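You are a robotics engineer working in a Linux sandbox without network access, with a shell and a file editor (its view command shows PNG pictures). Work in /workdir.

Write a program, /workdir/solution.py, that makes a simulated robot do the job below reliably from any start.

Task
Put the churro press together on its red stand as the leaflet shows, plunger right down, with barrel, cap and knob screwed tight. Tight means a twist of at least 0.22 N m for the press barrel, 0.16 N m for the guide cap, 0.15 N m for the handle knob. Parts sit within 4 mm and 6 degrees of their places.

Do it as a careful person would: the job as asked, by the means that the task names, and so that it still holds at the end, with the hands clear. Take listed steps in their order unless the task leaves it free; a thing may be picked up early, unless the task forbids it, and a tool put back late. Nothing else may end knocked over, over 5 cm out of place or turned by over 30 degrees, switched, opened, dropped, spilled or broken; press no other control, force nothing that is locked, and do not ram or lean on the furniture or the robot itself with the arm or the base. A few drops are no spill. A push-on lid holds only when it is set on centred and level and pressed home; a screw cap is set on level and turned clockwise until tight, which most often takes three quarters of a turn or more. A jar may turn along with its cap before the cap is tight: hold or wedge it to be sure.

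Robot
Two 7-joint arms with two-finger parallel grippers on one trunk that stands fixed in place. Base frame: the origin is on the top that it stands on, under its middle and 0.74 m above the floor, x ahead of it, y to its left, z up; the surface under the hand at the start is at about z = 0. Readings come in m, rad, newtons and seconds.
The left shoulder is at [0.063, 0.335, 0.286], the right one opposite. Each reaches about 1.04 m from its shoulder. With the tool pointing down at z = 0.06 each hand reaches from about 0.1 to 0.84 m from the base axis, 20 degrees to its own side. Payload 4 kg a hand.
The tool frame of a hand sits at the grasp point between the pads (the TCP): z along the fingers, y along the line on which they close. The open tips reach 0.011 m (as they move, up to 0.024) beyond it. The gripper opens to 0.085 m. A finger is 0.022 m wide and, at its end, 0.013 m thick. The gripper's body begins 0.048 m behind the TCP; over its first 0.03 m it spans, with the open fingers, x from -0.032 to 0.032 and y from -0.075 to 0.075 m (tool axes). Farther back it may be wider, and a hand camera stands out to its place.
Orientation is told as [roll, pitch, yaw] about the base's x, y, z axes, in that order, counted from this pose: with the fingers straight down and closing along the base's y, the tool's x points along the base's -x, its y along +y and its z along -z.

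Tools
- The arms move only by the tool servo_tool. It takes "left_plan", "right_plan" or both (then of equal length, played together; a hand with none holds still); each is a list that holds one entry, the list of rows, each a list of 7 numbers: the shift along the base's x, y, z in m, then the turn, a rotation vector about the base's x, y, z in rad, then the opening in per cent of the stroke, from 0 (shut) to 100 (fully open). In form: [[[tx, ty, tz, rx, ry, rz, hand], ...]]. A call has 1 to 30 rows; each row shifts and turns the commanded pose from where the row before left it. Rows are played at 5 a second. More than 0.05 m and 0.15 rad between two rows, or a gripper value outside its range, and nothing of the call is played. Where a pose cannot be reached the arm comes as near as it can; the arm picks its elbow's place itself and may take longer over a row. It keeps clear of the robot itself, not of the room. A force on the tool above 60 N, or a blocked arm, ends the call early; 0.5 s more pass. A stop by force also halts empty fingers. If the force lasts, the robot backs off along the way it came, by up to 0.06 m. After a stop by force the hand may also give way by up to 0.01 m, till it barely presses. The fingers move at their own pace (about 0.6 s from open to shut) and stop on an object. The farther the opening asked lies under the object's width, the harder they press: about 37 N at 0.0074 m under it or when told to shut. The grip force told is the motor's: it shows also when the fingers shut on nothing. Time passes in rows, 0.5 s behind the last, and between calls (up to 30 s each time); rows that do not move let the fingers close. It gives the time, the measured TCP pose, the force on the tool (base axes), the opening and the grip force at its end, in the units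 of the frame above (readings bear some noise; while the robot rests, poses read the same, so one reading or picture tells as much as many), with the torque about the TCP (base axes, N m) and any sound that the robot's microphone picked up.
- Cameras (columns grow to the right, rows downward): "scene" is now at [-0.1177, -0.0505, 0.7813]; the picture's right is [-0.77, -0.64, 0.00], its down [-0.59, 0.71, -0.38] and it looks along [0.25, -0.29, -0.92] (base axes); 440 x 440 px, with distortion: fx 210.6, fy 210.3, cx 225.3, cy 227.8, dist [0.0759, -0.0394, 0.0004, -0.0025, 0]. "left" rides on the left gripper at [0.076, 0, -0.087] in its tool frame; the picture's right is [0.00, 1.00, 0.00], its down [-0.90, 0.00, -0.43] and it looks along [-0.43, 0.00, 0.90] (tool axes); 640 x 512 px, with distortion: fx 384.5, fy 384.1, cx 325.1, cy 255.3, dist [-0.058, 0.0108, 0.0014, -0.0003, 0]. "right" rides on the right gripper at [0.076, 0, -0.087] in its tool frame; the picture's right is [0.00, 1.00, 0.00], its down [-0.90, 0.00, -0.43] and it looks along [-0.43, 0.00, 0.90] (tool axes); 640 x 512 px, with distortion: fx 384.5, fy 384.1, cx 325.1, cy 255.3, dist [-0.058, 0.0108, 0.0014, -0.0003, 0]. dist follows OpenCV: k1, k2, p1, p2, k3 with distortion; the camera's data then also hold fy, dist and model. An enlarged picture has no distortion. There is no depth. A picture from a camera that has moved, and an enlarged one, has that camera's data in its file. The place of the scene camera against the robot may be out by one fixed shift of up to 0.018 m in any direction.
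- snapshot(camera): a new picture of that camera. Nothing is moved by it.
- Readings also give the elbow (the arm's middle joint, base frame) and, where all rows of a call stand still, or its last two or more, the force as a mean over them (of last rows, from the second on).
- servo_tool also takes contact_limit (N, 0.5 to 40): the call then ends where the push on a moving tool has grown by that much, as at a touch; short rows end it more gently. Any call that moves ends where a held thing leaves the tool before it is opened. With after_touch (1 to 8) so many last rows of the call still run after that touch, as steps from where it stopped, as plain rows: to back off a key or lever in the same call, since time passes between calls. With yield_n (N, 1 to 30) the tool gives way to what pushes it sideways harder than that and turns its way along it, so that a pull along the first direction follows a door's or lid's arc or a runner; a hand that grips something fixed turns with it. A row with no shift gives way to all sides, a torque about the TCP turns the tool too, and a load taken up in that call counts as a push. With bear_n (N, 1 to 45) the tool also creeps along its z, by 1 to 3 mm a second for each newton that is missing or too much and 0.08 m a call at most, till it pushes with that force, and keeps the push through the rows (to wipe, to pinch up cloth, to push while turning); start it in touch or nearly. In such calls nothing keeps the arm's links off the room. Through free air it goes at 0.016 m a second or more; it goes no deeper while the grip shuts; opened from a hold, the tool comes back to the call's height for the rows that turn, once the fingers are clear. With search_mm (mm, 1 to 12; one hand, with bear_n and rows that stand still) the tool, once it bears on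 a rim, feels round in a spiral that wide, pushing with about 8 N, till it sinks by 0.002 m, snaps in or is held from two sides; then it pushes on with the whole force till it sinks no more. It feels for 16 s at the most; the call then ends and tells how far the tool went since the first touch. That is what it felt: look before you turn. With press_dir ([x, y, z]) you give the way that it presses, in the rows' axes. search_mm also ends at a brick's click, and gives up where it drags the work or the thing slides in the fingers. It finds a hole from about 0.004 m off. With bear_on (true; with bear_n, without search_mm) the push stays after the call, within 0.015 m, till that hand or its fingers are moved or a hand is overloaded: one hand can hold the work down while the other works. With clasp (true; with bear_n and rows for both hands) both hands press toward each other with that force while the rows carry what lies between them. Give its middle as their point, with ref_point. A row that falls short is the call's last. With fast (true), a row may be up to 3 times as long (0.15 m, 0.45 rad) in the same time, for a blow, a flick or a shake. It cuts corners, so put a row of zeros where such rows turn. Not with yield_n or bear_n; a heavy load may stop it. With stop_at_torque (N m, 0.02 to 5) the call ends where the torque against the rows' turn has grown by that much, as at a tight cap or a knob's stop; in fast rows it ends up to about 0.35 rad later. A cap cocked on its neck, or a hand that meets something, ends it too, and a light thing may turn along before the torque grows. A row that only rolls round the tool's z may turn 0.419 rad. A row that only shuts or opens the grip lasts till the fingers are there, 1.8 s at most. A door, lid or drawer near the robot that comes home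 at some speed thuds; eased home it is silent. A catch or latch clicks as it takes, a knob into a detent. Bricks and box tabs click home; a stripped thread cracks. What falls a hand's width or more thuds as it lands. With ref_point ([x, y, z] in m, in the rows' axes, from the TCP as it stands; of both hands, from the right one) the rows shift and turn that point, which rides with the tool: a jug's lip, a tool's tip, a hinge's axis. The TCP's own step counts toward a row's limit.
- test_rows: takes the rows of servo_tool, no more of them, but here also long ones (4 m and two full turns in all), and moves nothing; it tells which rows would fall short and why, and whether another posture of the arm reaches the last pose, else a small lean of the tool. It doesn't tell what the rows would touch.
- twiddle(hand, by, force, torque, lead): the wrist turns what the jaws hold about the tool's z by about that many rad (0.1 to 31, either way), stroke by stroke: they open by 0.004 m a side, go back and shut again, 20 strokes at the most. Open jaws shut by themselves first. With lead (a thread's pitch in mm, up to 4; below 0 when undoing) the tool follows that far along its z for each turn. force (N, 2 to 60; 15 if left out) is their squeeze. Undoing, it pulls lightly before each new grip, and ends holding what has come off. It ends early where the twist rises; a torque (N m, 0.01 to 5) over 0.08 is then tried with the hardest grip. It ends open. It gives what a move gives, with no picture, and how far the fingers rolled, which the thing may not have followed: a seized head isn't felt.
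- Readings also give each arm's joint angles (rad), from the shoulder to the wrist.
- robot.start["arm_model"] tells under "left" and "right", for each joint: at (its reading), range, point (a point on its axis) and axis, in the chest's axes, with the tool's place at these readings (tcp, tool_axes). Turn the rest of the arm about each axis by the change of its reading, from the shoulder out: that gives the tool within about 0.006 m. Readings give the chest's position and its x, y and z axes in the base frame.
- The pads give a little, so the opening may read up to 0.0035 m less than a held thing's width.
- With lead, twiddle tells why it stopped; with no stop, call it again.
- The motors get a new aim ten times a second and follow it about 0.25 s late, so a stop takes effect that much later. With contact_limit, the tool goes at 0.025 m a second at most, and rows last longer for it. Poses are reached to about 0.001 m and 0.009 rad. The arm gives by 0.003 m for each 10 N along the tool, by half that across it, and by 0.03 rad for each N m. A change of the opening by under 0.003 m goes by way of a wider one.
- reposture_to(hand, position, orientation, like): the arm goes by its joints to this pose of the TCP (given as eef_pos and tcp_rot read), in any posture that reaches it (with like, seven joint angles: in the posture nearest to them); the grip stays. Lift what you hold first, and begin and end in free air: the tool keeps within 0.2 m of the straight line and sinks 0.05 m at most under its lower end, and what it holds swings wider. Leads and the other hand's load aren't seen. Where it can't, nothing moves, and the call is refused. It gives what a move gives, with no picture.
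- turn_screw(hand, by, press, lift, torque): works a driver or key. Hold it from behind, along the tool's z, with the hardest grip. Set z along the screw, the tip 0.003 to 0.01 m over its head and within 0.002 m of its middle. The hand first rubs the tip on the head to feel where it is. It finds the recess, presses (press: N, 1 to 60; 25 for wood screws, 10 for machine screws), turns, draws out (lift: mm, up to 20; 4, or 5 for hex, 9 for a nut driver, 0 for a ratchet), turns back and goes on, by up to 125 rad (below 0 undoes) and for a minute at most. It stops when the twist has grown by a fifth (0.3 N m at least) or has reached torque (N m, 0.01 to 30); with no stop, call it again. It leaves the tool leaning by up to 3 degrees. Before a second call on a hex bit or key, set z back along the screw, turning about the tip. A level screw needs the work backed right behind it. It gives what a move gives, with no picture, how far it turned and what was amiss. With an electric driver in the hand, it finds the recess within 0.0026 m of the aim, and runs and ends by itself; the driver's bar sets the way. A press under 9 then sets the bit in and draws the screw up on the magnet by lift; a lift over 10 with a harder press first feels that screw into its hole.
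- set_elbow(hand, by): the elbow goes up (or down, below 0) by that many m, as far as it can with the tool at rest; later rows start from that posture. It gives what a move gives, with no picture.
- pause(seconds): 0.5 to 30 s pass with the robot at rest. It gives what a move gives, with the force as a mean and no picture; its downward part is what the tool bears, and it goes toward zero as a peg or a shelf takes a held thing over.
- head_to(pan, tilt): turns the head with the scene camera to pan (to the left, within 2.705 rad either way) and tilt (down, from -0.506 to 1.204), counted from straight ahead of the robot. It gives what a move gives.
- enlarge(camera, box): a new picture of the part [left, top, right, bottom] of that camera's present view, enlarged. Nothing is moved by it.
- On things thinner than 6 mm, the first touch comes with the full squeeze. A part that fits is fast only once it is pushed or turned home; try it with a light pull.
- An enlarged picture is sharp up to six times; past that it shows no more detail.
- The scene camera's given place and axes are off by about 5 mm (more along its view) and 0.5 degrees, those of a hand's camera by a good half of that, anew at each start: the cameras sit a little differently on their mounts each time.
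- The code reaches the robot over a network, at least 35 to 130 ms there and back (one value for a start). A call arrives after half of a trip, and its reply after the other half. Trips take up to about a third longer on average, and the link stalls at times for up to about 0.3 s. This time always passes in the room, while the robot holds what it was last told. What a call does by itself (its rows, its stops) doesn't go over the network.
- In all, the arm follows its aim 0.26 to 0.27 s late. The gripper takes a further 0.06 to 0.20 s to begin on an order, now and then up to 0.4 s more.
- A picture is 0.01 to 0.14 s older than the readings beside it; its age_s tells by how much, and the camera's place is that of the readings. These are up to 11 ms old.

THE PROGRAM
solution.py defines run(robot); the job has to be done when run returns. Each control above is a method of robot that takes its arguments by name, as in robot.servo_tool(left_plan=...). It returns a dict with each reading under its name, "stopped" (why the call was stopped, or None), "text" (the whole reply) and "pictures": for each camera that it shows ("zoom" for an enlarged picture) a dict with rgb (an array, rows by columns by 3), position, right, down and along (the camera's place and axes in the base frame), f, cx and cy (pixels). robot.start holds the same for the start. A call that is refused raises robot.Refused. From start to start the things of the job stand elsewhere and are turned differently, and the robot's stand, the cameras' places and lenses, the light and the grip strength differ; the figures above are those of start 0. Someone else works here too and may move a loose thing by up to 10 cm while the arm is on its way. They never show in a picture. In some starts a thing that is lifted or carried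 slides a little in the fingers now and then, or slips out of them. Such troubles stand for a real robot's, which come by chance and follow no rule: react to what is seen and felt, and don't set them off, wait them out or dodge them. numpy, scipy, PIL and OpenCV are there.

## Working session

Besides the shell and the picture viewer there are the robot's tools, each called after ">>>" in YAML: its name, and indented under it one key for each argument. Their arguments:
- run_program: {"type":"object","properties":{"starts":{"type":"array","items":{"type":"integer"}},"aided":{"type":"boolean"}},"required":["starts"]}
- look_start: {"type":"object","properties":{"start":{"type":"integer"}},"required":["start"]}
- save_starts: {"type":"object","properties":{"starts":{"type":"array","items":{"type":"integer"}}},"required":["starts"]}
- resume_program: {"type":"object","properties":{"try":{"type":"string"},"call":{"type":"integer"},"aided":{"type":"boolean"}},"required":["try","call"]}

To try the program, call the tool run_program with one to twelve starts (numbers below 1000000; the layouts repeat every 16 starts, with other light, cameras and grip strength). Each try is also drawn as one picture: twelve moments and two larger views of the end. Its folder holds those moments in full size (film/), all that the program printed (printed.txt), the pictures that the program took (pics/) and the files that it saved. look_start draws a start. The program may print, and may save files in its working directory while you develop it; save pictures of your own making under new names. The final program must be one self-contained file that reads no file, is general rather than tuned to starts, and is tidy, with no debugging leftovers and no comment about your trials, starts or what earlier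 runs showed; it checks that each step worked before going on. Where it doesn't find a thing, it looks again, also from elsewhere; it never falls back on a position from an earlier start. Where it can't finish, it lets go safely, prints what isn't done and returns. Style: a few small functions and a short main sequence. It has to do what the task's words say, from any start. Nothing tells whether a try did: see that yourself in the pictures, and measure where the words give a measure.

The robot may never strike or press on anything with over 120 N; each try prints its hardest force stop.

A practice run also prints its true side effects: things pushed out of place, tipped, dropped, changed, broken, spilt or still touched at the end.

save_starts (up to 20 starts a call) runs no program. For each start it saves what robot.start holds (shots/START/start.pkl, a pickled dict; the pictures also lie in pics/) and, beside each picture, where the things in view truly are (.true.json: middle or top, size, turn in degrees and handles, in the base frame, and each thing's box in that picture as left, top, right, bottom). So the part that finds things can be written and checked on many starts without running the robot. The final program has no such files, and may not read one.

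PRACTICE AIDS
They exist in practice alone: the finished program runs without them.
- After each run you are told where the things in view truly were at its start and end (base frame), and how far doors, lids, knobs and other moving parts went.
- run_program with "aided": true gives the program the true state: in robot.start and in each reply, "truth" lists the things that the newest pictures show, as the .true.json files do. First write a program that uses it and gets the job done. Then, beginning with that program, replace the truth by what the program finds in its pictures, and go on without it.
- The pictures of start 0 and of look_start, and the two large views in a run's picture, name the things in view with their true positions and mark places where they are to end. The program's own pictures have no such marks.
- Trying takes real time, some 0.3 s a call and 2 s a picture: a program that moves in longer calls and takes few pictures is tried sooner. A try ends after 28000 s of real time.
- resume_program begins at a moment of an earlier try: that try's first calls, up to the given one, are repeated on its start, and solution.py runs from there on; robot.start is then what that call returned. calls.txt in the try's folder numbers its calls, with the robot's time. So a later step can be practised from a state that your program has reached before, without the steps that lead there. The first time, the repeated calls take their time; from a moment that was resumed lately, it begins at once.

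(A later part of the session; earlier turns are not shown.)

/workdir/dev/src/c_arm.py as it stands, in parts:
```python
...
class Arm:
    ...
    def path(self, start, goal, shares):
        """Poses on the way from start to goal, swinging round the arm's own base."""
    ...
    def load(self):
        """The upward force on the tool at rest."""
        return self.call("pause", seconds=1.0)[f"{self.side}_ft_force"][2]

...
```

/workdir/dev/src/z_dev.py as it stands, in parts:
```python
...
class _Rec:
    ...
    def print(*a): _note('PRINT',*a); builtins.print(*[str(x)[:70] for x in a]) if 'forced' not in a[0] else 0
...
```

>>> run_program:
  starts: [112,113,114,115,116,117,118,119,120,121,122,123]
  aided: true

```text
start 112: the program ran to its end; ended at 599 s after 343 calls; force stops 0; side effects: none; picture: runs/025_start112/film.png
truly, at the start (base frame, m): star nozzle middle [0.187, -0.552, 0.025], turned -80.0 degrees; plunger middle [0.173, -0.093, 0.083], turned -79.0 degrees; cross handle middle [0.322, -0.342, 0.01], turned 139.0 degrees; press barrel middle [0.122, -0.45, 0.058], turned 87.0 degrees; guide cap middle [0.303, -0.164, 0.015], turned 110.0 degrees; handle knob middle [0.209, -0.016, 0.015], turned -11.0 degrees; lime mould middle [0.288, 0.067, 0.053], turned 90.0 degrees; hopper middle [0.293, -0.74, 0.048], turned 90.0 degrees; mamey mould middle [0.288, 0.119, 0.053], turned 90.0 degrees; pineapple mould middle [0.288, 0.171, 0.053], turned 90.0 degrees; pineapple mould middle [0.208, 0.067, 0.053], turned 90.0 degrees; hibiscus mould middle [0.208, 0.119, 0.053], turned 90.0 degrees; mould holder middle [0.248, 0.145, 0.016], turned 90.0 degrees; hibiscus mould middle [0.288, 0.223, 0.053], turned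 90.0 degrees; nozzle rest middle [0.298, -0.44, 0.017], turned 90.0 degrees
truly, at the end (base frame, m): star nozzle middle [0.221, -0.577, 0.021], turned -163.0 degrees; plunger middle [0.173, -0.093, 0.083], turned -79.0 degrees; cross handle middle [0.322, -0.342, 0.01], turned 139.0 degrees; press barrel middle [0.122, -0.45, 0.058], turned 87.0 degrees; guide cap middle [0.303, -0.164, 0.015], turned 110.0 degrees; handle knob middle [0.209, -0.016, 0.015], turned -11.0 degrees; nozzle rest middle [0.298, -0.44, 0.017], turned 90.0 degrees; hibiscus mould middle [0.288, 0.223, 0.053], turned 90.0 degrees; pineapple mould middle [0.288, 0.171, 0.053], turned 90.0 degrees; lime mould middle [0.208, 0.223, 0.053], turned 90.0 degrees; mamey mould middle [0.288, 0.119, 0.053], turned 90.0 degrees; mamey mould middle [0.208, 0.171, 0.053], turned 90.0 degrees; leaflet middle [-0.153, -0.354, 0.133], turned 95.0 degrees
nozzle: the hand touched something on its way down to the nozzle
nozzle: the hand touched something on its way down to the nozzle
nozzle: the hand touched something on its way down to the nozzle
nozzle: the hand touched something on its way down to the nozzle
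nozzle: the hand touched something on its way down to the nozzle
nozzle: the hand touched something on its way down to the nozzle
nozzle: the hand touched something on its way down to the nozzle
not done: nozzle, barrel, plunger, cap, handle, knob (the nozzle could

start 113: the program ran to its end; ended at 1100 s after 526 calls; force stops 0; side effects: none; picture: runs/025_start113/film.png
truly, at the start (base frame, m): star nozzle middle [0.046, -0.711, 0.025], turned -167.0 degrees; plunger middle [0.011, -0.474, 0.083], turned -127.0 degrees; cross handle middle [0.203, -0.346, 0.01], turned 149.0 degrees; press barrel middle [0.15, -0.719, 0.058], turned -167.0 degrees; guide cap middle [0.316, -0.351, 0.015], turned 2.0 degrees; handle knob middle [0.285, -0.539, 0.015], turned 19.0 degrees; pineapple mould middle [0.238, -0.079, 0.053], turned 90.0 degrees; mamey mould middle [0.238, -0.131, 0.053], turned 90.0 degrees; hibiscus mould middle [0.238, -0.027, 0.053], turned 90.0 degrees; lime mould middle [0.238, -0.183, 0.053], turned 90.0 degrees; nozzle rest middle [0.248, -0.69, 0.017], turned 90.0 degrees; mamey mould middle [0.158, -0.079, 0.053], turned 90.0 degrees; hibiscus mould middle [0.158, -0.131, 0.053], turned 90.0 degrees; lime mould middle [0.158, -0.027, 0.053], turned 90.0 degrees; mould holder middle [0.198, -0.105, 0.016], turned 90.0 degrees; pineapple mould middle [0.158, -0.183, 0.053], turned 90.0 degrees
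truly, at the end (base frame, m): plunger middle [-0.036, -0.393, 0.014], turned -103.0 degrees; cross handle middle [0.203, -0.346, 0.01], turned 149.0 degrees; press barrel middle [0.158, -0.55, 0.148], turned 16.0 degrees; guide cap middle [0.316, -0.351, 0.015], turned 2.0 degrees; lime mould middle [0.158, -0.027, 0.053], turned 90.0 degrees; hibiscus mould middle [0.238, -0.027, 0.053], turned 90.0 degrees; mamey mould middle [0.158, -0.079, 0.053], turned 90.0 degrees; pineapple mould middle [0.238, -0.079, 0.053], turned 90.0 degrees; hibiscus mould middle [0.158, -0.131, 0.053], turned 90.0 degrees; mamey mould middle [0.238, -0.131, 0.053], turned 90.0 degrees; pineapple mould middle [0.158, -0.183, 0.053], turned 90.0 degrees; lime mould middle [0.238, -0.183, 0.053], turned 90.0 degrees; mould holder middle [0.198, -0.105, 0.016], turned 90.0 degrees
nozzle: the fingers are 0 mm apart, so the nozzle is not held properly
plunger: there is no room to grip the plunger
plunger: there is no room to grip the plunger
plunger: there is no room to grip the plunger
plunger: there is no room to grip the plunger
plunger: there is no room to grip the plunger
plunger: there is no room to grip the plunger
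plunger: there is no room to grip the plunger
not done: plunger, cap, handle, knob (the plunger could not be put in)

start 114: the program ran to its end; ended at 2202 s after 980 calls; force stops 0; side effects: none; picture: runs/025_start114/film.png
truly, at the start (base frame, m): star nozzle middle [0.248, -0.553, 0.025], turned -5.0 degrees; plunger middle [0.17, -0.119, 0.083], turned -136.0 degrees; cross handle middle [0.339, -0.274, 0.01], turned -59.0 degrees; press barrel middle [0.166, -0.493, 0.058], turned 116.0 degrees; guide cap middle [0.295, -0.128, 0.015], turned 80.0 degrees; handle knob middle [0.055, -0.149, 0.015], turned 161.0 degrees; hopper middle [0.293, -0.74, 0.048], turned 90.0 degrees; lime mould middle [0.288, 0.067, 0.053], turned 90.0 degrees; nozzle rest middle [0.298, -0.44, 0.017], turned 90.0 degrees; mamey mould middle [0.288, 0.119, 0.053], turned 90.0 degrees; pineapple mould middle [0.208, 0.067, 0.053], turned 90.0 degrees; pineapple mould middle [0.288, 0.171, 0.053], turned 90.0 degrees; hibiscus mould middle [0.208, 0.119, 0.053], turned 90.0 degrees
truly, at the end (base frame, m): star nozzle middle [0.209, -0.301, 0.082], turned 24.0 degrees; plunger middle [0.218, -0.013, 0.031], turned -45.0 degrees; cross handle middle [0.339, -0.274, 0.01], turned -59.0 degrees; press barrel middle [0.208, -0.3, 0.147], turned -12.0 degrees; guide cap middle [0.295, -0.128, 0.015], turned 80.0 degrees; handle knob middle [0.055, -0.149, 0.015], turned 161.0 degrees; hibiscus mould middle [0.288, 0.223, 0.053], turned 90.0 degrees; nozzle rest middle [0.298, -0.44, 0.017], turned 90.0 degrees; pineapple mould middle [0.288, 0.171, 0.053], turned 90.0 degrees; lime mould middle [0.208, 0.223, 0.053], turned 90.0 degrees; mamey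 mould middle [0.288, 0.119, 0.053], turned 90.0 degrees; mamey mould middle [0.208, 0.171, 0.053], turned 90.0 degrees; leaflet middle [-0.131, -0.365, 0.133], turned 89.0 degrees
plunger: the plunger is nowhere to be seen
plunger: the plunger is nowhere to be seen
plunger: the plunger is nowhere to be seen
plunger: the plunger is nowhere to be seen
plunger: the plunger is nowhere to be seen
plunger: the plunger is nowhere to be seen
plunger: the plunger is nowhere to be seen
not done: plunger, cap, handle, knob (the plunger could not be put in)

start 115: the program ran to its end; ended at 1075 s after 516 calls; force stops 0; side effects: none; picture: runs/025_start115/film.png
truly, at the start (base frame, m): star nozzle middle [0.221, -0.768, 0.025], turned -19.0 degrees; plunger middle [0.023, -0.462, 0.083], turned 166.0 degrees; cross handle middle [0.283, -0.436, 0.01], turned -61.0 degrees; press barrel middle [0.015, -0.642, 0.058], turned 72.0 degrees; guide cap middle [0.156, -0.329, 0.015], turned -11.0 degrees; handle knob middle [0.187, -0.436, 0.015], turned -46.0 degrees; nozzle rest middle [0.248, -0.69, 0.017], turned 90.0 degrees; hopper middle [0.243, -0.99, 0.048], turned 90.0 degrees; leaflet middle [-0.168, -0.565, 0.133], turned 95.0 degrees; pineapple mould middle [0.238, -0.079, 0.053], turned 90.0 degrees; hibiscus mould middle [0.238, -0.027, 0.053], turned 90.0 degrees; mamey mould middle [0.238, -0.131, 0.053], turned 90.0 degrees; lime mould middle [0.238, -0.183, 0.053], turned 90.0 degrees; mamey mould middle [0.158, -0.079, 0.053], turned 90.0 degrees; lime mould middle [0.158, -0.027, 0.053], turned 90.0 degrees
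truly, at the end (base frame, m): plunger middle [0.051, -0.61, 0.014], turned -166.0 degrees; cross handle middle [0.283, -0.436, 0.01], turned -61.0 degrees; press barrel middle [0.158, -0.55, 0.147], turned -114.0 degrees; guide cap middle [0.156, -0.329, 0.015], turned -11.0 degrees; handle knob middle [0.187, -0.436, 0.015], turned -46.0 degrees; leaflet middle [-0.168, -0.565, 0.133], turned 95.0 degrees; nozzle rest middle [0.248, -0.69, 0.017], turned 90.0 degrees
plunger: there is no room to grip the plunger
plunger: there is no room to grip the plunger
plunger: there is no room to grip the plunger
plunger: there is no room to grip the plunger
plunger: there is no room to grip the plunger
plunger: there is no room to grip the plunger
plunger: there is no room to grip the plunger
not done: plunger, cap, handle, knob (the plunger could not be put in)

start 116: the program ran to its end; ended at 1415 s after 721 calls; force stops 0; side effects: none; picture: runs/025_start116/film.png
truly, at the start (base frame, m): star nozzle middle [0.139, -0.703, 0.025], turned -50.0 degrees; plunger middle [0.024, -0.439, 0.083], turned -18.0 degrees; cross handle middle [0.284, -0.548, 0.01], turned -91.0 degrees; press barrel middle [0.036, -0.735, 0.058], turned 175.0 degrees; guide cap middle [0.234, -0.376, 0.015], turned 93.0 degrees; nozzle rest middle [0.248, -0.69, 0.017], turned 90.0 degrees; hopper middle [0.243, -0.99, 0.048], turned 90.0 degrees; pineapple mould middle [0.238, -0.079, 0.053], turned 90.0 degrees; hibiscus mould middle [0.238, -0.027, 0.053], turned 90.0 degrees; mamey mould middle [0.238, -0.131, 0.053], turned 90.0 degrees; lime mould middle [0.238, -0.183, 0.053], turned 90.0 degrees; mamey mould middle [0.158, -0.079, 0.053], turned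 90.0 degrees; lime mould middle [0.158, -0.027, 0.053], turned 90.0 degrees; hibiscus mould middle [0.158, -0.131, 0.053], turned 90.0 degrees; pineapple mould middle [0.158, -0.183, 0.053], turned 90.0 degrees; mould holder middle [0.198, -0.105, 0.016], turned 90.0 degrees
truly, at the end (base frame, m): cross handle middle [0.158, -0.55, 0.254], turned -19.0 degrees; press barrel middle [0.158, -0.55, 0.147], turned 8.0 degrees; guide cap middle [0.158, -0.55, 0.212], turned -135.0 degrees; handle knob middle [0.158, -0.55, 0.283], turned 99.0 degrees; nozzle rest middle [0.248, -0.69, 0.017], turned 90.0 degrees; leaflet middle [-0.182, -0.487, 0.133], turned 100.0 degrees
not done: the handle is not seen right down and across the stand

start 117: the program ran to its end; ended at 2519 s after 1098 calls; force stops 0; side effects: churro knob on the floor; picture: runs/025_start117/film.png
truly, at the start (base frame, m): star nozzle middle [0.223, -0.779, 0.025], turned 51.0 degrees; plunger middle [-0.015, -0.563, 0.083], turned -66.0 degrees; cross handle middle [0.266, -0.446, 0.01], turned -108.0 degrees; press barrel middle [-0.001, -0.719, 0.058], turned -93.0 degrees; guide cap middle [0.274, -0.298, 0.015], turned -58.0 degrees; hibiscus mould middle [0.238, -0.027, 0.053], turned 90.0 degrees; pineapple mould middle [0.238, -0.079, 0.053], turned 90.0 degrees; mamey mould middle [0.238, -0.131, 0.053], turned 90.0 degrees; lime mould middle [0.238, -0.183, 0.053], turned 90.0 degrees; nozzle rest middle [0.248, -0.69, 0.017], turned 90.0 degrees; lime mould middle [0.158, -0.027, 0.053], turned 90.0 degrees
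truly, at the end (base frame, m): plunger middle [0.158, -0.551, 0.189], turned -40.0 degrees; cross handle middle [0.158, -0.551, 0.254], turned 145.0 degrees; press barrel middle [0.158, -0.55, 0.148], turned 114.0 degrees; guide cap middle [0.158, -0.55, 0.212], turned 82.0 degrees; nozzle rest middle [0.248, -0.69, 0.017], turned 90.0 degrees
plunger: a move was stopped: stopped in row 3 (right hand): the held t
cap: the fingers are 0 mm apart, so the cap is not held properly
knob: the knob is nowhere to be seen
knob: the knob is nowhere to be seen
knob: the knob is nowhere to be seen
knob: the knob is nowhere to be seen
knob: the knob is nowhere to be seen
knob: the knob is nowhere to be seen
knob: the knob is nowhere to be seen
not done: knob (the knob could not be put in)

start 118: the program ran to its end; ended at 1437 s after 737 calls; force stops 0; side effects: none; picture: runs/025_start118/film.png
truly, at the start (base frame, m): star nozzle middle [0.281, -0.48, 0.026], turned -32.0 degrees; plunger middle [0.078, -0.151, 0.083], turned 73.0 degrees; cross handle middle [0.354, -0.405, 0.01], turned -85.0 degrees; press barrel middle [0.176, -0.425, 0.058], turned -162.0 degrees; guide cap middle [0.321, -0.199, 0.015], turned 157.0 degrees; handle knob middle [0.223, -0.16, 0.015], turned 178.0 degrees; nozzle rest middle [0.279, -0.427, 0.017], turned 107.0 degrees; hopper middle [0.293, -0.74, 0.048], turned 90.0 degrees; lime mould middle [0.288, 0.067, 0.053], turned 90.0 degrees; mamey mould middle [0.288, 0.119, 0.053], turned 90.0 degrees; pineapple mould middle [0.208, 0.067, 0.053], turned 90.0 degrees; pineapple mould middle [0.288, 0.171, 0.053], turned 90.0 degrees
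truly, at the end (base frame, m): plunger middle [0.207, -0.3, 0.189], turned -19.0 degrees; cross handle middle [0.207, -0.3, 0.254], turned -19.0 degrees; press barrel middle [0.208, -0.3, 0.147], turned -79.0 degrees; guide cap middle [0.208, -0.3, 0.212], turned -34.0 degrees; handle knob middle [0.207, -0.3, 0.283], turned -61.0 degrees; nozzle rest middle [0.279, -0.426, 0.017], turned 106.0 degrees; hibiscus mould middle [0.288, 0.223, 0.053], turned 90.0 degrees; pineapple mould middle [0.288, 0.171, 0.053], turned 90.0 degrees; lime mould middle [0.208, 0.223, 0.053], turned 90.0 degrees; mamey mould middle [0.288, 0.119, 0.053], turned 90.0 degrees; mamey mould middle [0.208, 0.171, 0.053], turned 90.0 degrees
nozzle: the nozzle sits too crooked in the fingers
not done: the handle is not seen right down and across the stand

start 119: the program ran to its end; ended at 892 s after 469 calls; force stops 0; side effects: none; picture: runs/025_start119/film.png
truly, at the start (base frame, m): star nozzle middle [0.179, -0.159, 0.025], turned 98.0 degrees; plunger middle [0.064, -0.225, 0.083], turned -61.0 degrees; cross handle middle [0.313, -0.236, 0.01], turned 79.0 degrees; press barrel middle [0.181, -0.391, 0.058], turned 90.0 degrees; guide cap middle [0.3, -0.107, 0.015], turned 140.0 degrees; handle knob middle [0.091, -0.149, 0.015], turned -157.0 degrees; hopper middle [0.293, -0.69, 0.048], turned 90.0 degrees; nozzle rest middle [0.298, -0.39, 0.017], turned 90.0 degrees; lime mould middle [0.288, 0.117, 0.053], turned 90.0 degrees; mamey mould middle [0.288, 0.169, 0.053], turned 90.0 degrees; pineapple mould middle [0.208, 0.117, 0.053], turned 90.0 degrees; pineapple mould middle [0.288, 0.221, 0.053], turned 90.0 degrees
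truly, at the end (base frame, m): star nozzle middle [0.208, -0.249, 0.082], turned 3.0 degrees; plunger middle [0.064, -0.225, 0.083], turned -61.0 degrees; cross handle middle [0.322, -0.223, 0.01], turned 82.0 degrees; press barrel middle [0.263, -0.344, 0.027], turned 125.0 degrees; guide cap middle [0.3, -0.107, 0.015], turned 140.0 degrees; handle knob middle [0.091, -0.149, 0.015], turned -157.0 degrees; nozzle rest middle [0.311, -0.404, 0.017], turned 84.0 degrees; hibiscus mould middle [0.288, 0.273, 0.053], turned 90.0 degrees; pineapple mould middle [0.288, 0.221, 0.053], turned 90.0 degrees; mamey mould middle [0.288, 0.169, 0.053], turned 90.0 degrees; lime mould middle [0.208, 0.273, 0.053], turned 90.0 degrees; hopper middle [0.293, -0.69, 0.048], turned 90.0 degrees; mamey mould middle [0.208, 0.221, 0.053], turned 90.0 degrees; lime mould middle [0.288, 0.117, 0.053], turned 90.0 degrees; hibiscus mould middle [0.208, 0.169, 0.053], turned 90.0 degrees; mould holder middle [0.248, 0.195, 0.016], turned 90.0 degrees
nozzle: a move was stopped: stopped (right hand): the held thing left 
barrel: there is no room to grip the barrel
barrel: there is no room to grip the barrel
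barrel: there is no room to grip the barrel
barrel: there is no room to grip the barrel
barrel: there is no room to grip the barrel
barrel: there is no room to grip the barrel
barrel: there is no room to grip the barrel
not done: barrel, plunger, cap, handle, knob (the barrel could not be

start 120: the program ran to its end; ended at 2089 s after 1077 calls; force stops 0; side effects: none; picture: runs/025_start120/film.png
truly, at the start (base frame, m): star nozzle middle [0.051, -0.233, 0.025], turned 135.0 degrees; plunger middle [0.116, -0.112, 0.083], turned -20.0 degrees; cross handle middle [0.344, -0.31, 0.01], turned 65.0 degrees; press barrel middle [0.188, -0.481, 0.058], turned 155.0 degrees; guide cap middle [0.298, -0.1, 0.015], turned -178.0 degrees; handle knob middle [0.217, -0.13, 0.015], turned -138.0 degrees; nozzle rest middle [0.298, -0.44, 0.017], turned 90.0 degrees; lime mould middle [0.288, 0.067, 0.053], turned 90.0 degrees; hopper middle [0.293, -0.74, 0.048], turned 90.0 degrees; mamey mould middle [0.288, 0.119, 0.053], turned 90.0 degrees; pineapple mould middle [0.208, 0.067, 0.053], turned 90.0 degrees; hibiscus mould middle [0.208, 0.119, 0.053], turned 90.0 degrees; pineapple mould middle [0.288, 0.171, 0.053], turned 90.0 degrees; mamey mould middle [0.208, 0.171, 0.053], turned 90.0 degrees; mould holder middle [0.248, 0.145, 0.016], turned 90.0 degrees; hibiscus mould middle [0.288, 0.223, 0.053], turned 90.0 degrees
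truly, at the end (base frame, m): plunger middle [0.208, -0.3, 0.189], turned -106.0 degrees; cross handle middle [0.208, -0.3, 0.254], turned -17.0 degrees; press barrel middle [0.208, -0.3, 0.148], turned 28.0 degrees; guide cap middle [0.208, -0.3, 0.212], turned -19.0 degrees; handle knob middle [0.208, -0.3, 0.283], turned 116.0 degrees; nozzle rest middle [0.298, -0.44, 0.017], turned 90.0 degrees; hibiscus mould middle [0.288, 0.223, 0.053], turned 90.0 degrees; pineapple mould middle [0.288, 0.171, 0.053], turned 90.0 degrees; lime mould middle [0.208, 0.223, 0.053], turned 90.0 degrees; mamey mould middle [0.288, 0.119, 0.053], turned 90.0 degrees; leaflet middle [-0.139, -0.338, 0.133], turned 101.0 degrees; mamey mould middle [0.208, 0.171, 0.053], turned 90.0 degrees
nozzle: a move was stopped: stopped in row 12 (right hand): the held t
nozzle: the nozzle is nowhere to be seen
nozzle: the nozzle is nowhere to be seen
nozzle: the nozzle is nowhere to be seen
cap: a move was stopped: stopped in row 16 (right hand): the held thin
cap: a move was stopped: stopped in row 6 (right hand): the held thing
not done: the handle is not seen right down and across the stand

start 121: the program ran to its end; ended at 1857 s after 947 calls; force stops 0; side effects: none; picture: runs/025_start121/film.png
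truly, at the start (base frame, m): star nozzle middle [0.098, -0.636, 0.025], turned 85.0 degrees; plunger middle [0.167, -0.326, 0.083], turned -69.0 degrees; cross handle middle [0.288, -0.609, 0.01], turned 13.0 degrees; press barrel middle [0.12, -0.734, 0.058], turned 157.0 degrees; guide cap middle [0.283, -0.448, 0.015], turned -38.0 degrees; handle knob middle [0.124, -0.396, 0.015], turned -101.0 degrees; pineapple mould middle [0.238, -0.079, 0.053], turned 90.0 degrees; mamey mould middle [0.238, -0.131, 0.053], turned 90.0 degrees; hibiscus mould middle [0.238, -0.027, 0.053], turned 90.0 degrees; lime mould middle [0.238, -0.183, 0.053], turned 90.0 degrees; nozzle rest middle [0.248, -0.69, 0.017], turned 90.0 degrees; leaflet middle [-0.143, -0.468, 0.133], turned 102.0 degrees; mamey mould middle [0.158, -0.079, 0.053], turned 90.0 degrees; mould holder middle [0.198, -0.105, 0.016], turned 90.0 degrees; hibiscus mould middle [0.158, -0.131, 0.053], turned 90.0 degrees; lime mould middle [0.158, -0.027, 0.053], turned 90.0 degrees
truly, at the end (base frame, m): star nozzle middle [0.158, -0.55, 0.082], turned -115.0 degrees; plunger middle [0.167, -0.326, 0.083], turned -69.0 degrees; cross handle middle [0.288, -0.609, 0.01], turned 13.0 degrees; press barrel middle [0.233, -0.939, 0.027], turned -88.0 degrees; guide cap middle [0.283, -0.448, 0.015], turned -38.0 degrees; handle knob middle [0.124, -0.396, 0.015], turned -101.0 degrees; nozzle rest middle [0.259, -0.691, 0.017], turned 93.0 degrees; leaflet middle [-0.145, -0.467, 0.133], turned 101.0 degrees
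nozzle: the fingers are 0 mm apart, so the nozzle is not held properly
barrel: the barrel is nowhere to be seen
barrel: the barrel is nowhere to be seen
barrel: the barrel is nowhere to be seen
barrel: the barrel is nowhere to be seen
barrel: the barrel is nowhere to be seen
barrel: the barrel is nowhere to be seen
barrel: the barrel is nowhere to be seen
not done: barrel, plunger, cap, handle, knob (the barrel could not be

start 122: the program ran to its end; ended at 1610 s after 835 calls; force stops 0; side effects: none; picture: runs/025_start122/film.png
truly, at the start (base frame, m): star nozzle middle [0.338, -0.323, 0.025], turned -159.0 degrees; plunger middle [0.052, -0.217, 0.083], turned -37.0 degrees; cross handle middle [0.277, -0.035, 0.01], turned 9.0 degrees; guide cap middle [0.338, -0.18, 0.015], turned 46.0 degrees; handle knob middle [0.236, -0.103, 0.015], turned 86.0 degrees; nozzle rest middle [0.298, -0.44, 0.017], turned 90.0 degrees; hopper middle [0.293, -0.74, 0.048], turned 90.0 degrees; lime mould middle [0.288, 0.067, 0.053], turned 90.0 degrees; mamey mould middle [0.288, 0.119, 0.053], turned 90.0 degrees; pineapple mould middle [0.208, 0.067, 0.053], turned 90.0 degrees; pineapple mould middle [0.288, 0.171, 0.053], turned 90.0 degrees; hibiscus mould middle [0.208, 0.119, 0.053], turned 90.0 degrees
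truly, at the end (base frame, m): star nozzle middle [0.208, -0.299, 0.082], turned -64.0 degrees; plunger middle [0.208, -0.3, 0.189], turned -108.0 degrees; cross handle middle [0.208, -0.3, 0.254], turned -19.0 degrees; press barrel middle [0.208, -0.3, 0.147], turned 11.0 degrees; guide cap middle [0.208, -0.3, 0.212], turned -148.0 degrees; handle knob middle [0.208, -0.3, 0.283], turned 52.0 degrees; nozzle rest middle [0.299, -0.443, 0.017], turned 92.0 degrees; hibiscus mould middle [0.288, 0.223, 0.053], turned 90.0 degrees; pineapple mould middle [0.288, 0.171, 0.053], turned 90.0 degrees; lime mould middle [0.208, 0.223, 0.053], turned 90.0 degrees; mamey mould middle [0.288, 0.119, 0.053], turned 90.0 degrees; leaflet middle [-0.132, -0.357, 0.133], turned 85.0 degrees; mamey mould middle [0.208, 0.171, 0.053], turned 90.0 degrees
nozzle: the nozzle is nowhere to be seen
nozzle: the nozzle is nowhere to be seen
not done: the handle is not seen right down and across the stand

start 123: the program ran to its end; ended at 2055 s after 971 calls; force stops 4, the hardest at 90 N; side effects: none; picture: runs/025_start123/film.png
truly, at the start (base frame, m): star nozzle middle [0.267, -0.798, 0.025], turned 87.0 degrees; plunger middle [-0.01, -0.41, 0.083], turned 52.0 degrees; cross handle middle [0.313, -0.532, 0.01], turned 85.0 degrees; press barrel middle [0.049, -0.689, 0.058], turned 35.0 degrees; guide cap middle [0.21, -0.289, 0.015], turned -166.0 degrees; handle knob middle [0.257, -0.479, 0.015], turned 27.0 degrees; pineapple mould middle [0.238, -0.079, 0.053], turned 90.0 degrees; hibiscus mould middle [0.238, -0.027, 0.053], turned 90.0 degrees; mamey mould middle [0.238, -0.131, 0.053], turned 90.0 degrees; nozzle rest middle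 [0.248, -0.69, 0.017], turned 90.0 degrees; lime mould middle [0.238, -0.183, 0.053], turned 90.0 degrees; mamey mould middle [0.158, -0.079, 0.053], turned 90.0 degrees; lime mould middle [0.158, -0.027, 0.053], turned 90.0 degrees; hibiscus mould middle [0.158, -0.131, 0.053], turned 90.0 degrees
truly, at the end (base frame, m): plunger middle [0.159, -0.55, 0.189], turned 28.0 degrees; cross handle middle [0.158, -0.55, 0.254], turned 117.0 degrees; press barrel middle [0.158, -0.55, 0.147], turned -148.0 degrees; guide cap middle [0.158, -0.55, 0.212], turned -20.0 degrees; handle knob middle [0.159, -0.55, 0.283], turned 18.0 degrees; nozzle rest middle [0.248, -0.689, 0.017], turned 90.0 degrees; leaflet middle [-0.2, -0.448, 0.133], turned 90.0 degrees
knob: a move was stopped: stopped in row 8 (right hand): the force on 
knob: a move was stopped: stopped in row 8 (right hand): the force on 
knob: a move was stopped: stopped in row 8 (right hand): the force on 
knob: a move was stopped: stopped in row 9 (right hand): the force on 
not done: the handle is not seen right down and across the stand
```

```bash
cd /workdir; show(){ echo "=== $1"; awk -v a=$2 -v b=$3 '$1>=a && $1<=b' runs/025_start$1/notes.txt | grep -E "$4" | sed -E "s/'foot_top_z.*//; s/; the commanded.*//; s/\{'centre'//" | cut -c1-${6:-200} | head -${5:-12}; }; show 112 50 130 "DROP|search|== turn|TOUCH|PRINT"; show 123 640 980 "DROP|search|== turn|== grasp|force on|PRINT|grabbed" 24 230; show 118 30 60 "== grasp|hold|PRINT" 6
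```

```text
=== 112
  51   92.8 DROP nozzle [0.2057, -0.5312, 0.1381] 0.0
  51   92.8 PRINT nozzle: a move was stopped: forced drop
  92    0.0 search nozzle [ 216.6 -554.9    9.9] ax [ 10.2 -50. ] yaw 12 tilt 63 mid [ 221. -576.   21.] : [0.221, -0.577, 0.021], 'yaw': -163.0, 'tilt': 63, 
  92    0.0 == turn nozzle from tilt 63 slant 25 to [357.9 -59.5   0. ] ax [-0. -0.] yaw -138 tilt 0 end slant 38 cpu 37
  99  181.2    . servo_tool {'contact_limit': 4}  [ 223.4 -587.1   56. ] F [-0.5, -0.1, -0.4] w 0.0708  ['stopped in row 10 (right hand): TOUCH']
  99  181.2 PRINT nozzle: the hand touched something on its way down to the nozzle
=== 123
 673    0.0 == grasp knob [ 257.2 -478.     0. ] ax [0. 0.] yaw 0 slant 8 lean 8 turn 15 room 20 49
 683 1363.9 grabbed knob 0.029
 689 1372.8 DROP knob [0.2538, -0.4841, 0.2336] 0.0
 689 1372.8 PRINT knob: a move was stopped: forced drop
 730    0.0 search knob [ 250.1 -536.     8. ] ax [  3.7 -52.6] yaw 4 tilt 67 mid [ 251. -549.   14.] : [0.251, -0.55, 0.014], 'yaw': 50.0, 'tilt': 64, 
 730    0.0 == turn knob from tilt 67 slant 0 to [  26.8 -692.2    8. ] ax [ 44.1 -29. ] yaw 57 tilt 67 end slant 0 cpu 178
 733 1466.2    . servo_tool {}  [ 255.6 -557.7  231.8] F [3.2, 0.2, 5.1] w 0.0545  ['stopped in row 8 (right hand): the force on the tool passed its limit at 90 N (the readings are from after the stop)']
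 733 1466.2 PRINT knob: a move was stopped: stopped in row 8 (right hand): the force on the tool passed its limit at 90 N (the readings are from after the stop)
 766    0.0 search knob [ 250.2 -535.9    8. ] ax [  2.8 -52.7] yaw 3 tilt 67 mid [ 251. -549.   14.] : [0.251, -0.55, 0.014], 'yaw': 50.0, 'tilt': 64, 
 766    0.0 == turn knob from tilt 67 slant 0 to [  26.8 -692.2    8. ] ax [ 44.1 -29. ] yaw 57 tilt 67 end slant 0 cpu 209
 769 1547.2    . servo_tool {}  [ 255.8 -559.6  230.6] F [2.1, -1.3, 3.9] w 0.0558  ['stopped in row 8 (right hand): the force on the tool passed its limit at 90 N (the readings are from after the stop)']
 769 1547.2 PRINT knob: a move was stopped: stopped in row 8 (right hand): the force on the tool passed its limit at 90 N (the readings are from after the stop)
 802    0.0 search knob [ 250.1 -535.9    8. ] ax [  3.  -52.7] yaw 3 tilt 67 mid [ 251. -549.   14.] : [0.251, -0.55, 0.014], 'yaw': 50.0, 'tilt': 64, 
 802    0.0 == turn knob from tilt 67 slant 0 to [  26.8 -692.2    8. ] ax [ 44.1 -29. ] yaw 57 tilt 67 end slant 0 cpu 241
 805 1628.4    . servo_tool {}  [ 256.1 -557.6  231.6] F [1.2, 1.4, 3.9] w 0.0565  ['stopped in row 8 (right hand): the force on the tool passed its limit at 70 N (the readings are from after the stop)']
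 805 1628.4 PRINT knob: a move was stopped: stopped in row 8 (right hand): the force on the tool passed its limit at 70 N (the readings are from after the stop)
 837    0.0 search knob [ 250.2 -536.     8. ] ax [  2.7 -52.7] yaw 3 tilt 67 mid [ 251. -549.   14.] : [0.251, -0.55, 0.014], 'yaw': 50.0, 'tilt': 64, 
 837    0.0 == turn knob from tilt 67 slant 0 to [  26.8 -692.2    8. ] ax [ 44.1 -29. ] yaw 57 tilt 67 end slant 0 cpu 275
 840 1711.3    . servo_tool {}  [ 256.2 -559.3  218.4] F [0.6, 0.3, 0.5] w 0.0608  ['stopped in row 9 (right hand): the force on the tool passed its limit at 65 N (the readings are from after the stop)']
 840 1711.3 PRINT knob: a move was stopped: stopped in row 9 (right hand): the force on the tool passed its limit at 65 N (the readings are from after the stop)
 872    0.0 search knob [ 250. -536.    8.] ax [  3.2 -52.6] yaw 4 tilt 67 mid [ 251. -549.   14.] : [0.251, -0.55, 0.014], 'yaw': 50.0, 'tilt': 64, 
 872    0.0 == turn knob from tilt 67 slant 0 to [  26.8 -692.2    8. ] ax [ 44.1 -29. ] yaw 57 tilt 67 end slant 0 cpu 304
 882 1797.7 grabbed knob 0.0313
 916    0.0 search knob [  25. -694.    8.] ax [ 42.5 -31.2] yaw 54 tilt 67 mid [  36. -702.   14.] : [0.036, -0.702, 0.014], 'yaw': 128.0, 'tilt': 67, 
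=== 118
  36    0.0 == grasp nozzle [ 280.8 -481.3    0. ] ax [0. 0.] yaw 0 slant 16 lean 16 turn -45 room 15 44
  48    0.0 hold nozzle moved [ 1.7  0.2 -1.5] [-0.4 -8.3  0.1] sup [[0.34], [0.18]] w 0.0446 [ 279.8 -477.     1.4] ax [ 2.  -7.9] yaw 0 : [0.281, -0.481, 0.026], 'yaw': -32.0, 'tilt': 8, 
  49   89.8 PRINT nozzle: the nozzle sits too crooked in the fingers
```

```bash
cd /workdir && for s in 117 119 120; do echo "=== $s"; grep -E "== turn|== grasp|grabbed|hold |\. .*held thing" runs/025_start$s/notes.txt | sed -E "s/\{'centre.*//; s/; the commanded.*//; s/ sup .*//" | grep -B3 -E "held thing" | cut -c1-170; done; python3 - <<'E'
import pickle,numpy as np
np.set_printoptions(suppress=True,precision=3,linewidth=200)
L=pickle.load(open('/workdir/runs/025_start112/log.pkl','rb'))
for n,k,r in L[92:102]:
    if 'right_eef_pos' in r: print(n,[x for x in k if x!='right_plan'],np.array(r['right_eef_pos']),np.array(r['right_tcp_rot']),r['right_ft_force'],r['right_ft_torque'],np.array(r['right_joint angles']),r['right_elbow'])
E
```

```text
=== 117
 355    0.0 == grasp plunger [  -9.5 -561.7    0. ] ax [0. 0.] yaw -0 slant 16 lean 16 turn 45 room 50 35
 361  682.4 grabbed plunger 0.0121
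 364    0.0 hold plunger moved [-0.7 -0.9  0.5] [-0.3  0.4  0.2]
 367  688.4    . servo_tool {}  [  -2.5 -565.8  297.7] F [-0.4, -0.4, 0.2] w 0.0002  ['stopped in row 3 (right hand): the held thing left the tool']
=== 119
  47    0.0 hold nozzle moved [-0.4 -1.1  0.9] [-0.1  0.1  0.1]
  91    0.0 == turn nozzle from tilt 63 slant 30 to [207.9  -9.    0. ] ax [ 0. -0.] yaw -115 tilt 0 end slant 33 cpu 36
  99  185.9 grabbed nozzle 0.0515
 101  196.6    . reposture_to {}  [210.2  -9.9 399.6] F [0.7, -0.6, -0.1] w 0.0  ['heard: thud, thud', 'stopped (right hand): the held thing left the tool']
=== 120
  48    0.0 hold nozzle moved [-0.1 -0.4  1.3] [-0.1  0.2  0.1]
 130    0.0 == turn nozzle from tilt 63 slant 30 to [ 355.5 -566.5    9.9] ax [ 4.6 50.8] yaw 175 tilt 63 end slant 30 cpu 63
 139  283.6 grabbed nozzle 0.054
 140  286.5    . servo_tool {}  [  70.1 -208.1  167.5] F [0.1, -0.1, 0.1] w 0.0001  ['stopped in row 12 (right hand): the held thing left the tool']
--
 796    0.0 == grasp cap [297.6 -99.3   0. ] ax [0. 0.] yaw -0 slant 0 lean 0 turn 0 room 50 50
 806 1553.2 grabbed cap 0.0373
 809    0.0 hold cap moved [-0.2 -0.2  0.9] [-0. -0. -0.]
 811 1559.8    . servo_tool {}  [ 264.9 -233.6  272.2] F [-0.2, -0.3, -0.2] w 0.0  ['heard: thud', 'stopped in row 16 (right hand): the held thing left the tool']
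 852    0.0 == grasp cap [ 286.6 -180.4    0. ] ax [0. 0.] yaw 0 slant 0 lean 0 turn 0 room 30 50
 860 1644.4 grabbed cap 0.0372
 863    0.0 hold cap moved [ 0.5 -0.3  0.9] [-0.1  0.1  0. ]
 864 1648.1    . servo_tool {}  [ 287.1 -180.6  107. ] F [-0.2, -0.1, 0.2] w 0.0003  ['stopped in row 6 (right hand): the held thing left the tool']
servo_tool [] [ 0.187 -0.629  0.4  ] [ 0.    -0.002  0.946] [0.1, 0.0, -0.3] [0.0, -0.02, 0.05] [-1.393  0.033 -0.227  1.527  0.005  1.583 -1.03 ] [0.0575, -0.3416, 0.707]
reposture_to ['hand', 'position', 'orientation', 'like'] [ 0.223 -0.586  0.4  ] [ 0.002 -0.431  1.772] [-0.2, -0.6, -0.2] [0.03, 0.02, -0.02] [-1.126  0.272 -0.016  1.332 -0.11   1.955 -0.279] [0.1031, -0.4325, 0.6915]
servo_tool [] [ 0.223 -0.586  0.099] [-0.003 -0.44   1.773] [-0.1, -0.6, -0.7] [-0.02, -0.02, 0.0] [-1.107  0.611  0.017  1.89  -0.133  1.073 -0.159] [0.1612, -0.5475, 0.6308]
servo_tool [] [ 0.224 -0.586  0.099] [-0.003 -0.438  1.773] [0.4, -0.3, 0.3] [-0.01, 0.01, 0.0] [-1.107  0.609  0.017  1.89  -0.133  1.073 -0.159] [0.1602, -0.5471, 0.6295]
servo_tool [] [ 0.223 -0.588  0.091] [-0.003 -0.44   1.773] [0.2, 0.6, -0.3] [-0.01, -0.02, -0.01] [-1.108  0.627  0.017  1.892 -0.134  1.056 -0.154] [0.1663, -0.5541, 0.6289]
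servo_tool ['contact_limit'] [ 0.223 -0.587  0.056] [-0.003 -0.438  1.773] [-0.5, -0.1, -0.4] [-0.01, 0.01, -0.03] [-1.107  0.698  0.019  1.915 -0.145  0.96  -0.138] [0.1784, -0.5727, 0.6105]
pause ['seconds'] [ 0.223 -0.587  0.056] [-0.003 -0.438  1.773] [-0.2, 0.3, 0.2] [0.01, 0.01, -0.01] [-1.107  0.7    0.019  1.913 -0.145  0.962 -0.138] [0.1781, -0.5745, 0.6101]
servo_tool [] [ 0.223 -0.587  0.056] [-0.003 -0.438  1.773] [-0.4, 0.3, 0.4] [0.02, 0.0, -0.01] [-1.107  0.7    0.019  1.913 -0.145  0.962 -0.138] [0.1781, -0.5745, 0.6101]
servo_tool [] [ 0.223 -0.588  0.126] [-0.003 -0.438  1.773] [0.4, -0.7, -0.5] [-0.01, 0.01, -0.01] [-1.098  0.557  0.033  1.866 -0.133  1.148 -0.159] [0.158, -0.5312, 0.6423]
```

```bash
cd /workdir && grep -h "search plunger" runs/025_start11[35]/notes.txt | cut -c1-110 | awk 'NR==1||NR==8'; grep -h "search barrel" runs/025_start119/notes.txt | cut -c1-110 | head -1; grep -h "tint" runs/025_*/notes.txt | sed -E 's/.*\[(.*)\]/\1/' | python3 -c "
import sys,numpy as np
a=np.array([l.split() for l in sys.stdin],float); print(len(a),np.percentile(a,[2,10,50,90,98],axis=0))"; for s in 114 121; do grep -E " find " runs/025_start$s/notes.txt | awk '$1>200' | cut -c1-110 | sed -n '1,9p'; done; for s in 120 122; do echo $s; grep -E " find nozzle|search nozzle" runs/025_start$s/notes.txt | cut -c1-110 | sed -n '2,14p'; done
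```

```text
 387    0.0 search plunger [ -32.  -474.2   24.5] ax [-2.9 56.8] yaw -177 tilt 97 mid [ -36. -392.   14.] {'ce
 341    0.0 search plunger [  31.9 -531.1   24.5] ax [ 13.4 -55.3] yaw 14 tilt 97 mid [  51. -611.   14.] {'ce
 278    0.0 search barrel [ 215.2 -376.2   27. ] ax [47.  32.7] yaw 125 tilt 90 mid [ 262. -343.   27.] {'cent
232 [[-0.1438 -0.33   -0.33  ]
 [-0.13   -0.31   -0.209 ]
 [-0.12   -0.3    -0.05  ]
 [-0.09   -0.27    0.03  ]
 [-0.07   -0.26    0.0538]]
 218    0.0 find barrel 0.62 ('[ 214.4 -411.     0. ] ax [0. 0.] yaw -0', 0)
 227    0.0 find barrel 0.62 ('[ 214.5 -411.     0. ] ax [0. 0.] yaw -0', 0)
 227    0.0 find barrel 0.62 ('[ 214.4 -410.9   -0.2] ax [ 0.1 -0.1] yaw 0', 0)
 347    0.0 find plunger 0.23 ('[ 212.9 -300.4  197. ] ax [0. 0.] yaw 0', 0)
 356    0.0 find plunger 0.19 ('[ 212.1 -296.3  204. ] ax [0. 0.] yaw -0', 0)
 356    0.0 find plunger 0.19 ('[ 209.3 -299.9  195.2] ax [0.8 2.1] yaw -0', 2)
 376    0.0 find plunger 0.29 ('[ 141.1 -242.2   24.5] ax [-11.9 -55.6] yaw -12', 97)
 385    0.0 find plunger 0.17 ('[  86.6 -284.1    0. ] ax [0. 0.] yaw -0', 0)
 385    0.0 find plunger 0.18 ('[  86.7 -283.4    1.2] ax [-0.2 -0.4] yaw 0', 0)
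 227    0.0 find nozzle 0.6 ('[   9.2 -731.     0. ] ax [0. 0.] yaw -0', 0)
 234    0.0 find nozzle 0.6 ('[   9.  -730.9    0. ] ax [0. 0.] yaw -0', 0)
 234    0.0 find nozzle 0.61 ('[   9.  -730.7   -0.2] ax [ 0.  -0.1] yaw -0', 0)
 316    0.0 find barrel 0.18 ('[ 247.2 -630.5   27. ] ax [56.9  6.3] yaw 96', 90)
 325    0.0 find barrel 0.17 ('[ 166.6 -556.9  102. ] ax [0. 0.] yaw 0', 0)
 325    0.0 find barrel 0.22 ('[ 160.7 -551.7   94.4] ax [-5.1  3.5] yaw -0', 6)
 345    0.0 find barrel 0.19 ('[  19.1 -427.4   27. ] ax [ 12.4 -55.9] yaw 13', 90)
 349    0.0 find barrel 0.15 ('[  -9.3 -423.    27. ] ax [ 11.2 -56.2] yaw 11', 90)
 349    0.0 find barrel 0.15 ('[  -6.8 -423.7   30.6] ax [ 11.7 -56.1] yaw 12', 89)
120
  82    0.0 find nozzle 0.06 ('[ 196.9 -265.2   87.5] ax [0. 0.] yaw -0', 0)
 103    0.0 find nozzle 0.05 ('[ 218.  -294.6   73.5] ax [0. 0.] yaw 0', 0)
 124    0.0 find nozzle 0.44 ('[  97.5 -223.3    9.9] ax [-46.4  21.3] yaw -115', 63)
 130    0.0 find nozzle 0.49 ('[  97.9 -223.3    9.9] ax [-46.6  21. ] yaw -114', 63)
 130    0.0 find nozzle 0.5 ('[  98.  -223.3   10.2] ax [-46.7  21. ] yaw -114', 63)
 130    0.0 search nozzle [  97.9 -223.3    9.9] ax [-46.6  21. ] yaw -114 tilt 63 mid [  78. -214.   21.] {'c
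 172    0.0 find nozzle 0.06 ('[ 199.3 -264.3   87.5] ax [0. 0.] yaw 0', 0)
 193    0.0 find nozzle 0.05 ('[ 215.5 -300.    59.5] ax [0. 0.] yaw 0', 0)
 214    0.0 find nozzle 0.07 ('[ 112.6 -266.3    9.9] ax [ 33.5 -38.6] yaw 41', 63)
 248    0.0 find nozzle 0.05 ('[ 205.5 -264.1   80.5] ax [0. 0.] yaw 0', 0)
 269    0.0 find nozzle 0.05 ('[ 221.6 -299.9   59.5] ax [0. 0.] yaw -0', 0)
 290    0.0 find nozzle 0.07 ('[ 220.1 -301.4   59.5] ax [0. 0.] yaw 0', 0)
 324    0.0 find nozzle 0.06 ('[ 199.6 -264.2   87.5] ax [0. 0.] yaw 0', 0)
122
  81    0.0 find nozzle 0.3 ('[ 268.5 -414.4   33.6] ax [-12.6  54.1] yaw -167', 104)
  90    0.0 find nozzle 0.21 ('[ 269.2 -414.2   33.6] ax [-13.3  54. ] yaw -166', 104)
  90    0.0 find nozzle 0.29 ('[ 272.8 -409.    40.5] ax [-20.3  46.3] yaw -156', 118)
 110    0.0 find nozzle 0.32 ('[ 236.2 -362.2    9.9] ax [ 40.1 -31.6] yaw 52', 63)
 119    0.0 find nozzle 0.21 ('[ 267.6 -411.    33.6] ax [-11.2  54.4] yaw -168', 104)
 119    0.0 find nozzle 0.26 ('[ 261.8 -383.9   57.6] ax [0.7 1.4] yaw 0', 178)
 140    0.0 find nozzle 0.34 ('[ 244.8 -354.1    9.9] ax [ 26.4 -43.7] yaw 31', 63)
 149    0.0 find nozzle 0.22 ('[ 268.7 -413.8   33.6] ax [-12.5  54.2] yaw -167', 104)
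 149    0.0 find nozzle 0.25 ('[ 260.9 -384.9   57.4] ax [1.8 3. ] yaw -0', 176)
 183    0.0 find nozzle 0.3 ('[ 268.4 -413.7   33.6] ax [-11.9  54.3] yaw -168', 104)
 192    0.0 find nozzle 0.21 ('[ 268.8 -414.    33.6] ax [-12.6  54.1] yaw -167', 104)
 192    0.0 find nozzle 0.3 ('[ 273.2 -409.    41.4] ax [-20.4  46.2] yaw -156', 118)
 212    0.0 find nozzle 0.31 ('[ 235.6 -362.6    9.9] ax [ 40.2 -31.4] yaw 52', 63)
```

```bash
cd /workdir && cat > /tmp/t20.py <<'E'
import sys; sys.path.insert(0,'/workdir/dev')
from off import *
np.set_printoptions(suppress=True,precision=2,linewidth=200)
import inspect
print(inspect.getsource(events))
E
(ulimit -v 3000000; OMP_NUM_THREADS=1 timeout 100 python3 /tmp/t20.py); grep -E "search nozzle|DROP nozzle" runs/025_start120/notes.txt runs/025_start122/notes.txt | cut -c1-220; ls -la runs/025_start120/log.pkl
```

```text
def events(run,lo=0,hi=10**9,kinds=None):
    """yields [kind, name, view, info] for the pictures of a dev run between two call numbers"""
    L=pickle.load(open(glob.glob(f'/workdir/runs/{run}*/log.pkl')[0],'rb')); cam=S.Camera(); last=None; first=True
    for n,k,r in L:
        if n=='mount': cam.mount=r['mount']; stand=r['stand']
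    for i,(n,k,r) in enumerate(L):
        if 'right_eef_pos' in r: last=r
        if n=='snapshot':
            nxt=next((x for x in L[i+1:i+3] if x[0] in('hold','placed','snapshot')),('look',))
            kind=nxt[0] if nxt[0] in('hold','placed') else 'look'
            want=lo<=i<=hi and (kinds is None or kind in kinds)
            if not(want or cam.wood is None): continue
            v=S.View(r['pictures']['right'],toolT(last),last['right_width'],cam); v.truth={NAMES.get(t['name'],t['name']):t for t in r.get('truth',[])}; v.i=i; v.width=last['right_width']; v.stand=stand
            if not want: continue
            if kind=='look': yield ['look',None,v,None]
            else:
                info=nxt[2]; v.fixed=[(S.SHAPES[a],p) for a,p in info['press'].items() if a!=info['name']]
                yield [kind,info['name'],v,info]

runs/025_start120/notes.txt:  50   99.5 DROP nozzle [0.1668, -0.2417, 0.1645] 0.0001
runs/025_start120/notes.txt: 130    0.0 search nozzle [  97.9 -223.3    9.9] ax [-46.6  21. ] yaw -114 tilt 63 mid [  78. -214.   21.] {'centre': [0.078, -0.215, 0.021], 'yaw': 78.0, 'tilt': 63, 'foot_top_z': [-0.021, 0.
runs/025_start120/notes.txt: 448    0.0 search nozzle [  92.1 -208.     9.9] ax [-49.2 -13.7] yaw -74 tilt 63 mid [  71. -214.   21.] {'centre': [0.071, -0.214, 0.021], 'yaw': 102.0, 'tilt': 63, 'foot_top_z': [-0.016, 0.
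runs/025_start120/notes.txt: 497    0.0 search nozzle [ 345.7 -157.7    9.9] ax [ 21.7 -46.2] yaw 25 tilt 63 mid [ 355. -177.   21.] {'centre': [0.355, -0.178, 0.021], 'yaw': -158.0, 'tilt': 63, 'foot_top_z': [-0.016, 0.
runs/025_start120/notes.txt: 546    0.0 search nozzle [ 357.9 -539.5    0. ] ax [0. 0.] yaw -0 tilt 0 mid [ 358. -540.   24.] {'centre': [0.358, -0.54, 0.025], 'yaw': 138.0, 'tilt': 0, 'foot_top_z': [0.0, 0.049]}
runs/025_start122/notes.txt:  49   94.6 DROP nozzle [0.2641, -0.3048, 0.1788] 0.0002
runs/025_start122/notes.txt: 294    0.0 search nozzle [ 273.  -409.    42.4] ax [-20.1  45.6] yaw -156 tilt 120 mid [ 264. -390.   30.] {'centre': [0.264, -0.388, 0.032], 'yaw': 57.0, 'tilt': 128, 'foot_top_z': [-0.013, 
runs/025_start122/notes.txt: 340    0.0 search nozzle [ 351.8 -122.1    9.9] ax [-42.3  28.6] yaw -124 tilt 63 mid [ 334. -110.   21.] {'centre': [0.334, -0.11, 0.021], 'yaw': -10.0, 'tilt': 64, 'foot_top_z': [-0.018, 0.
runs/025_start122/notes.txt: 390    0.0 search nozzle [ 358.8 -299.2    0. ] ax [0. 0.] yaw 0 tilt 0 mid [ 359. -299.   24.] {'centre': [0.359, -0.299, 0.025], 'yaw': -73.0, 'tilt': 0, 'foot_top_z': [0.0, 0.049]}
-rw-r--r-- 1 agent agent 247086817 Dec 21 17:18 runs/025_start120/log.pkl
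```

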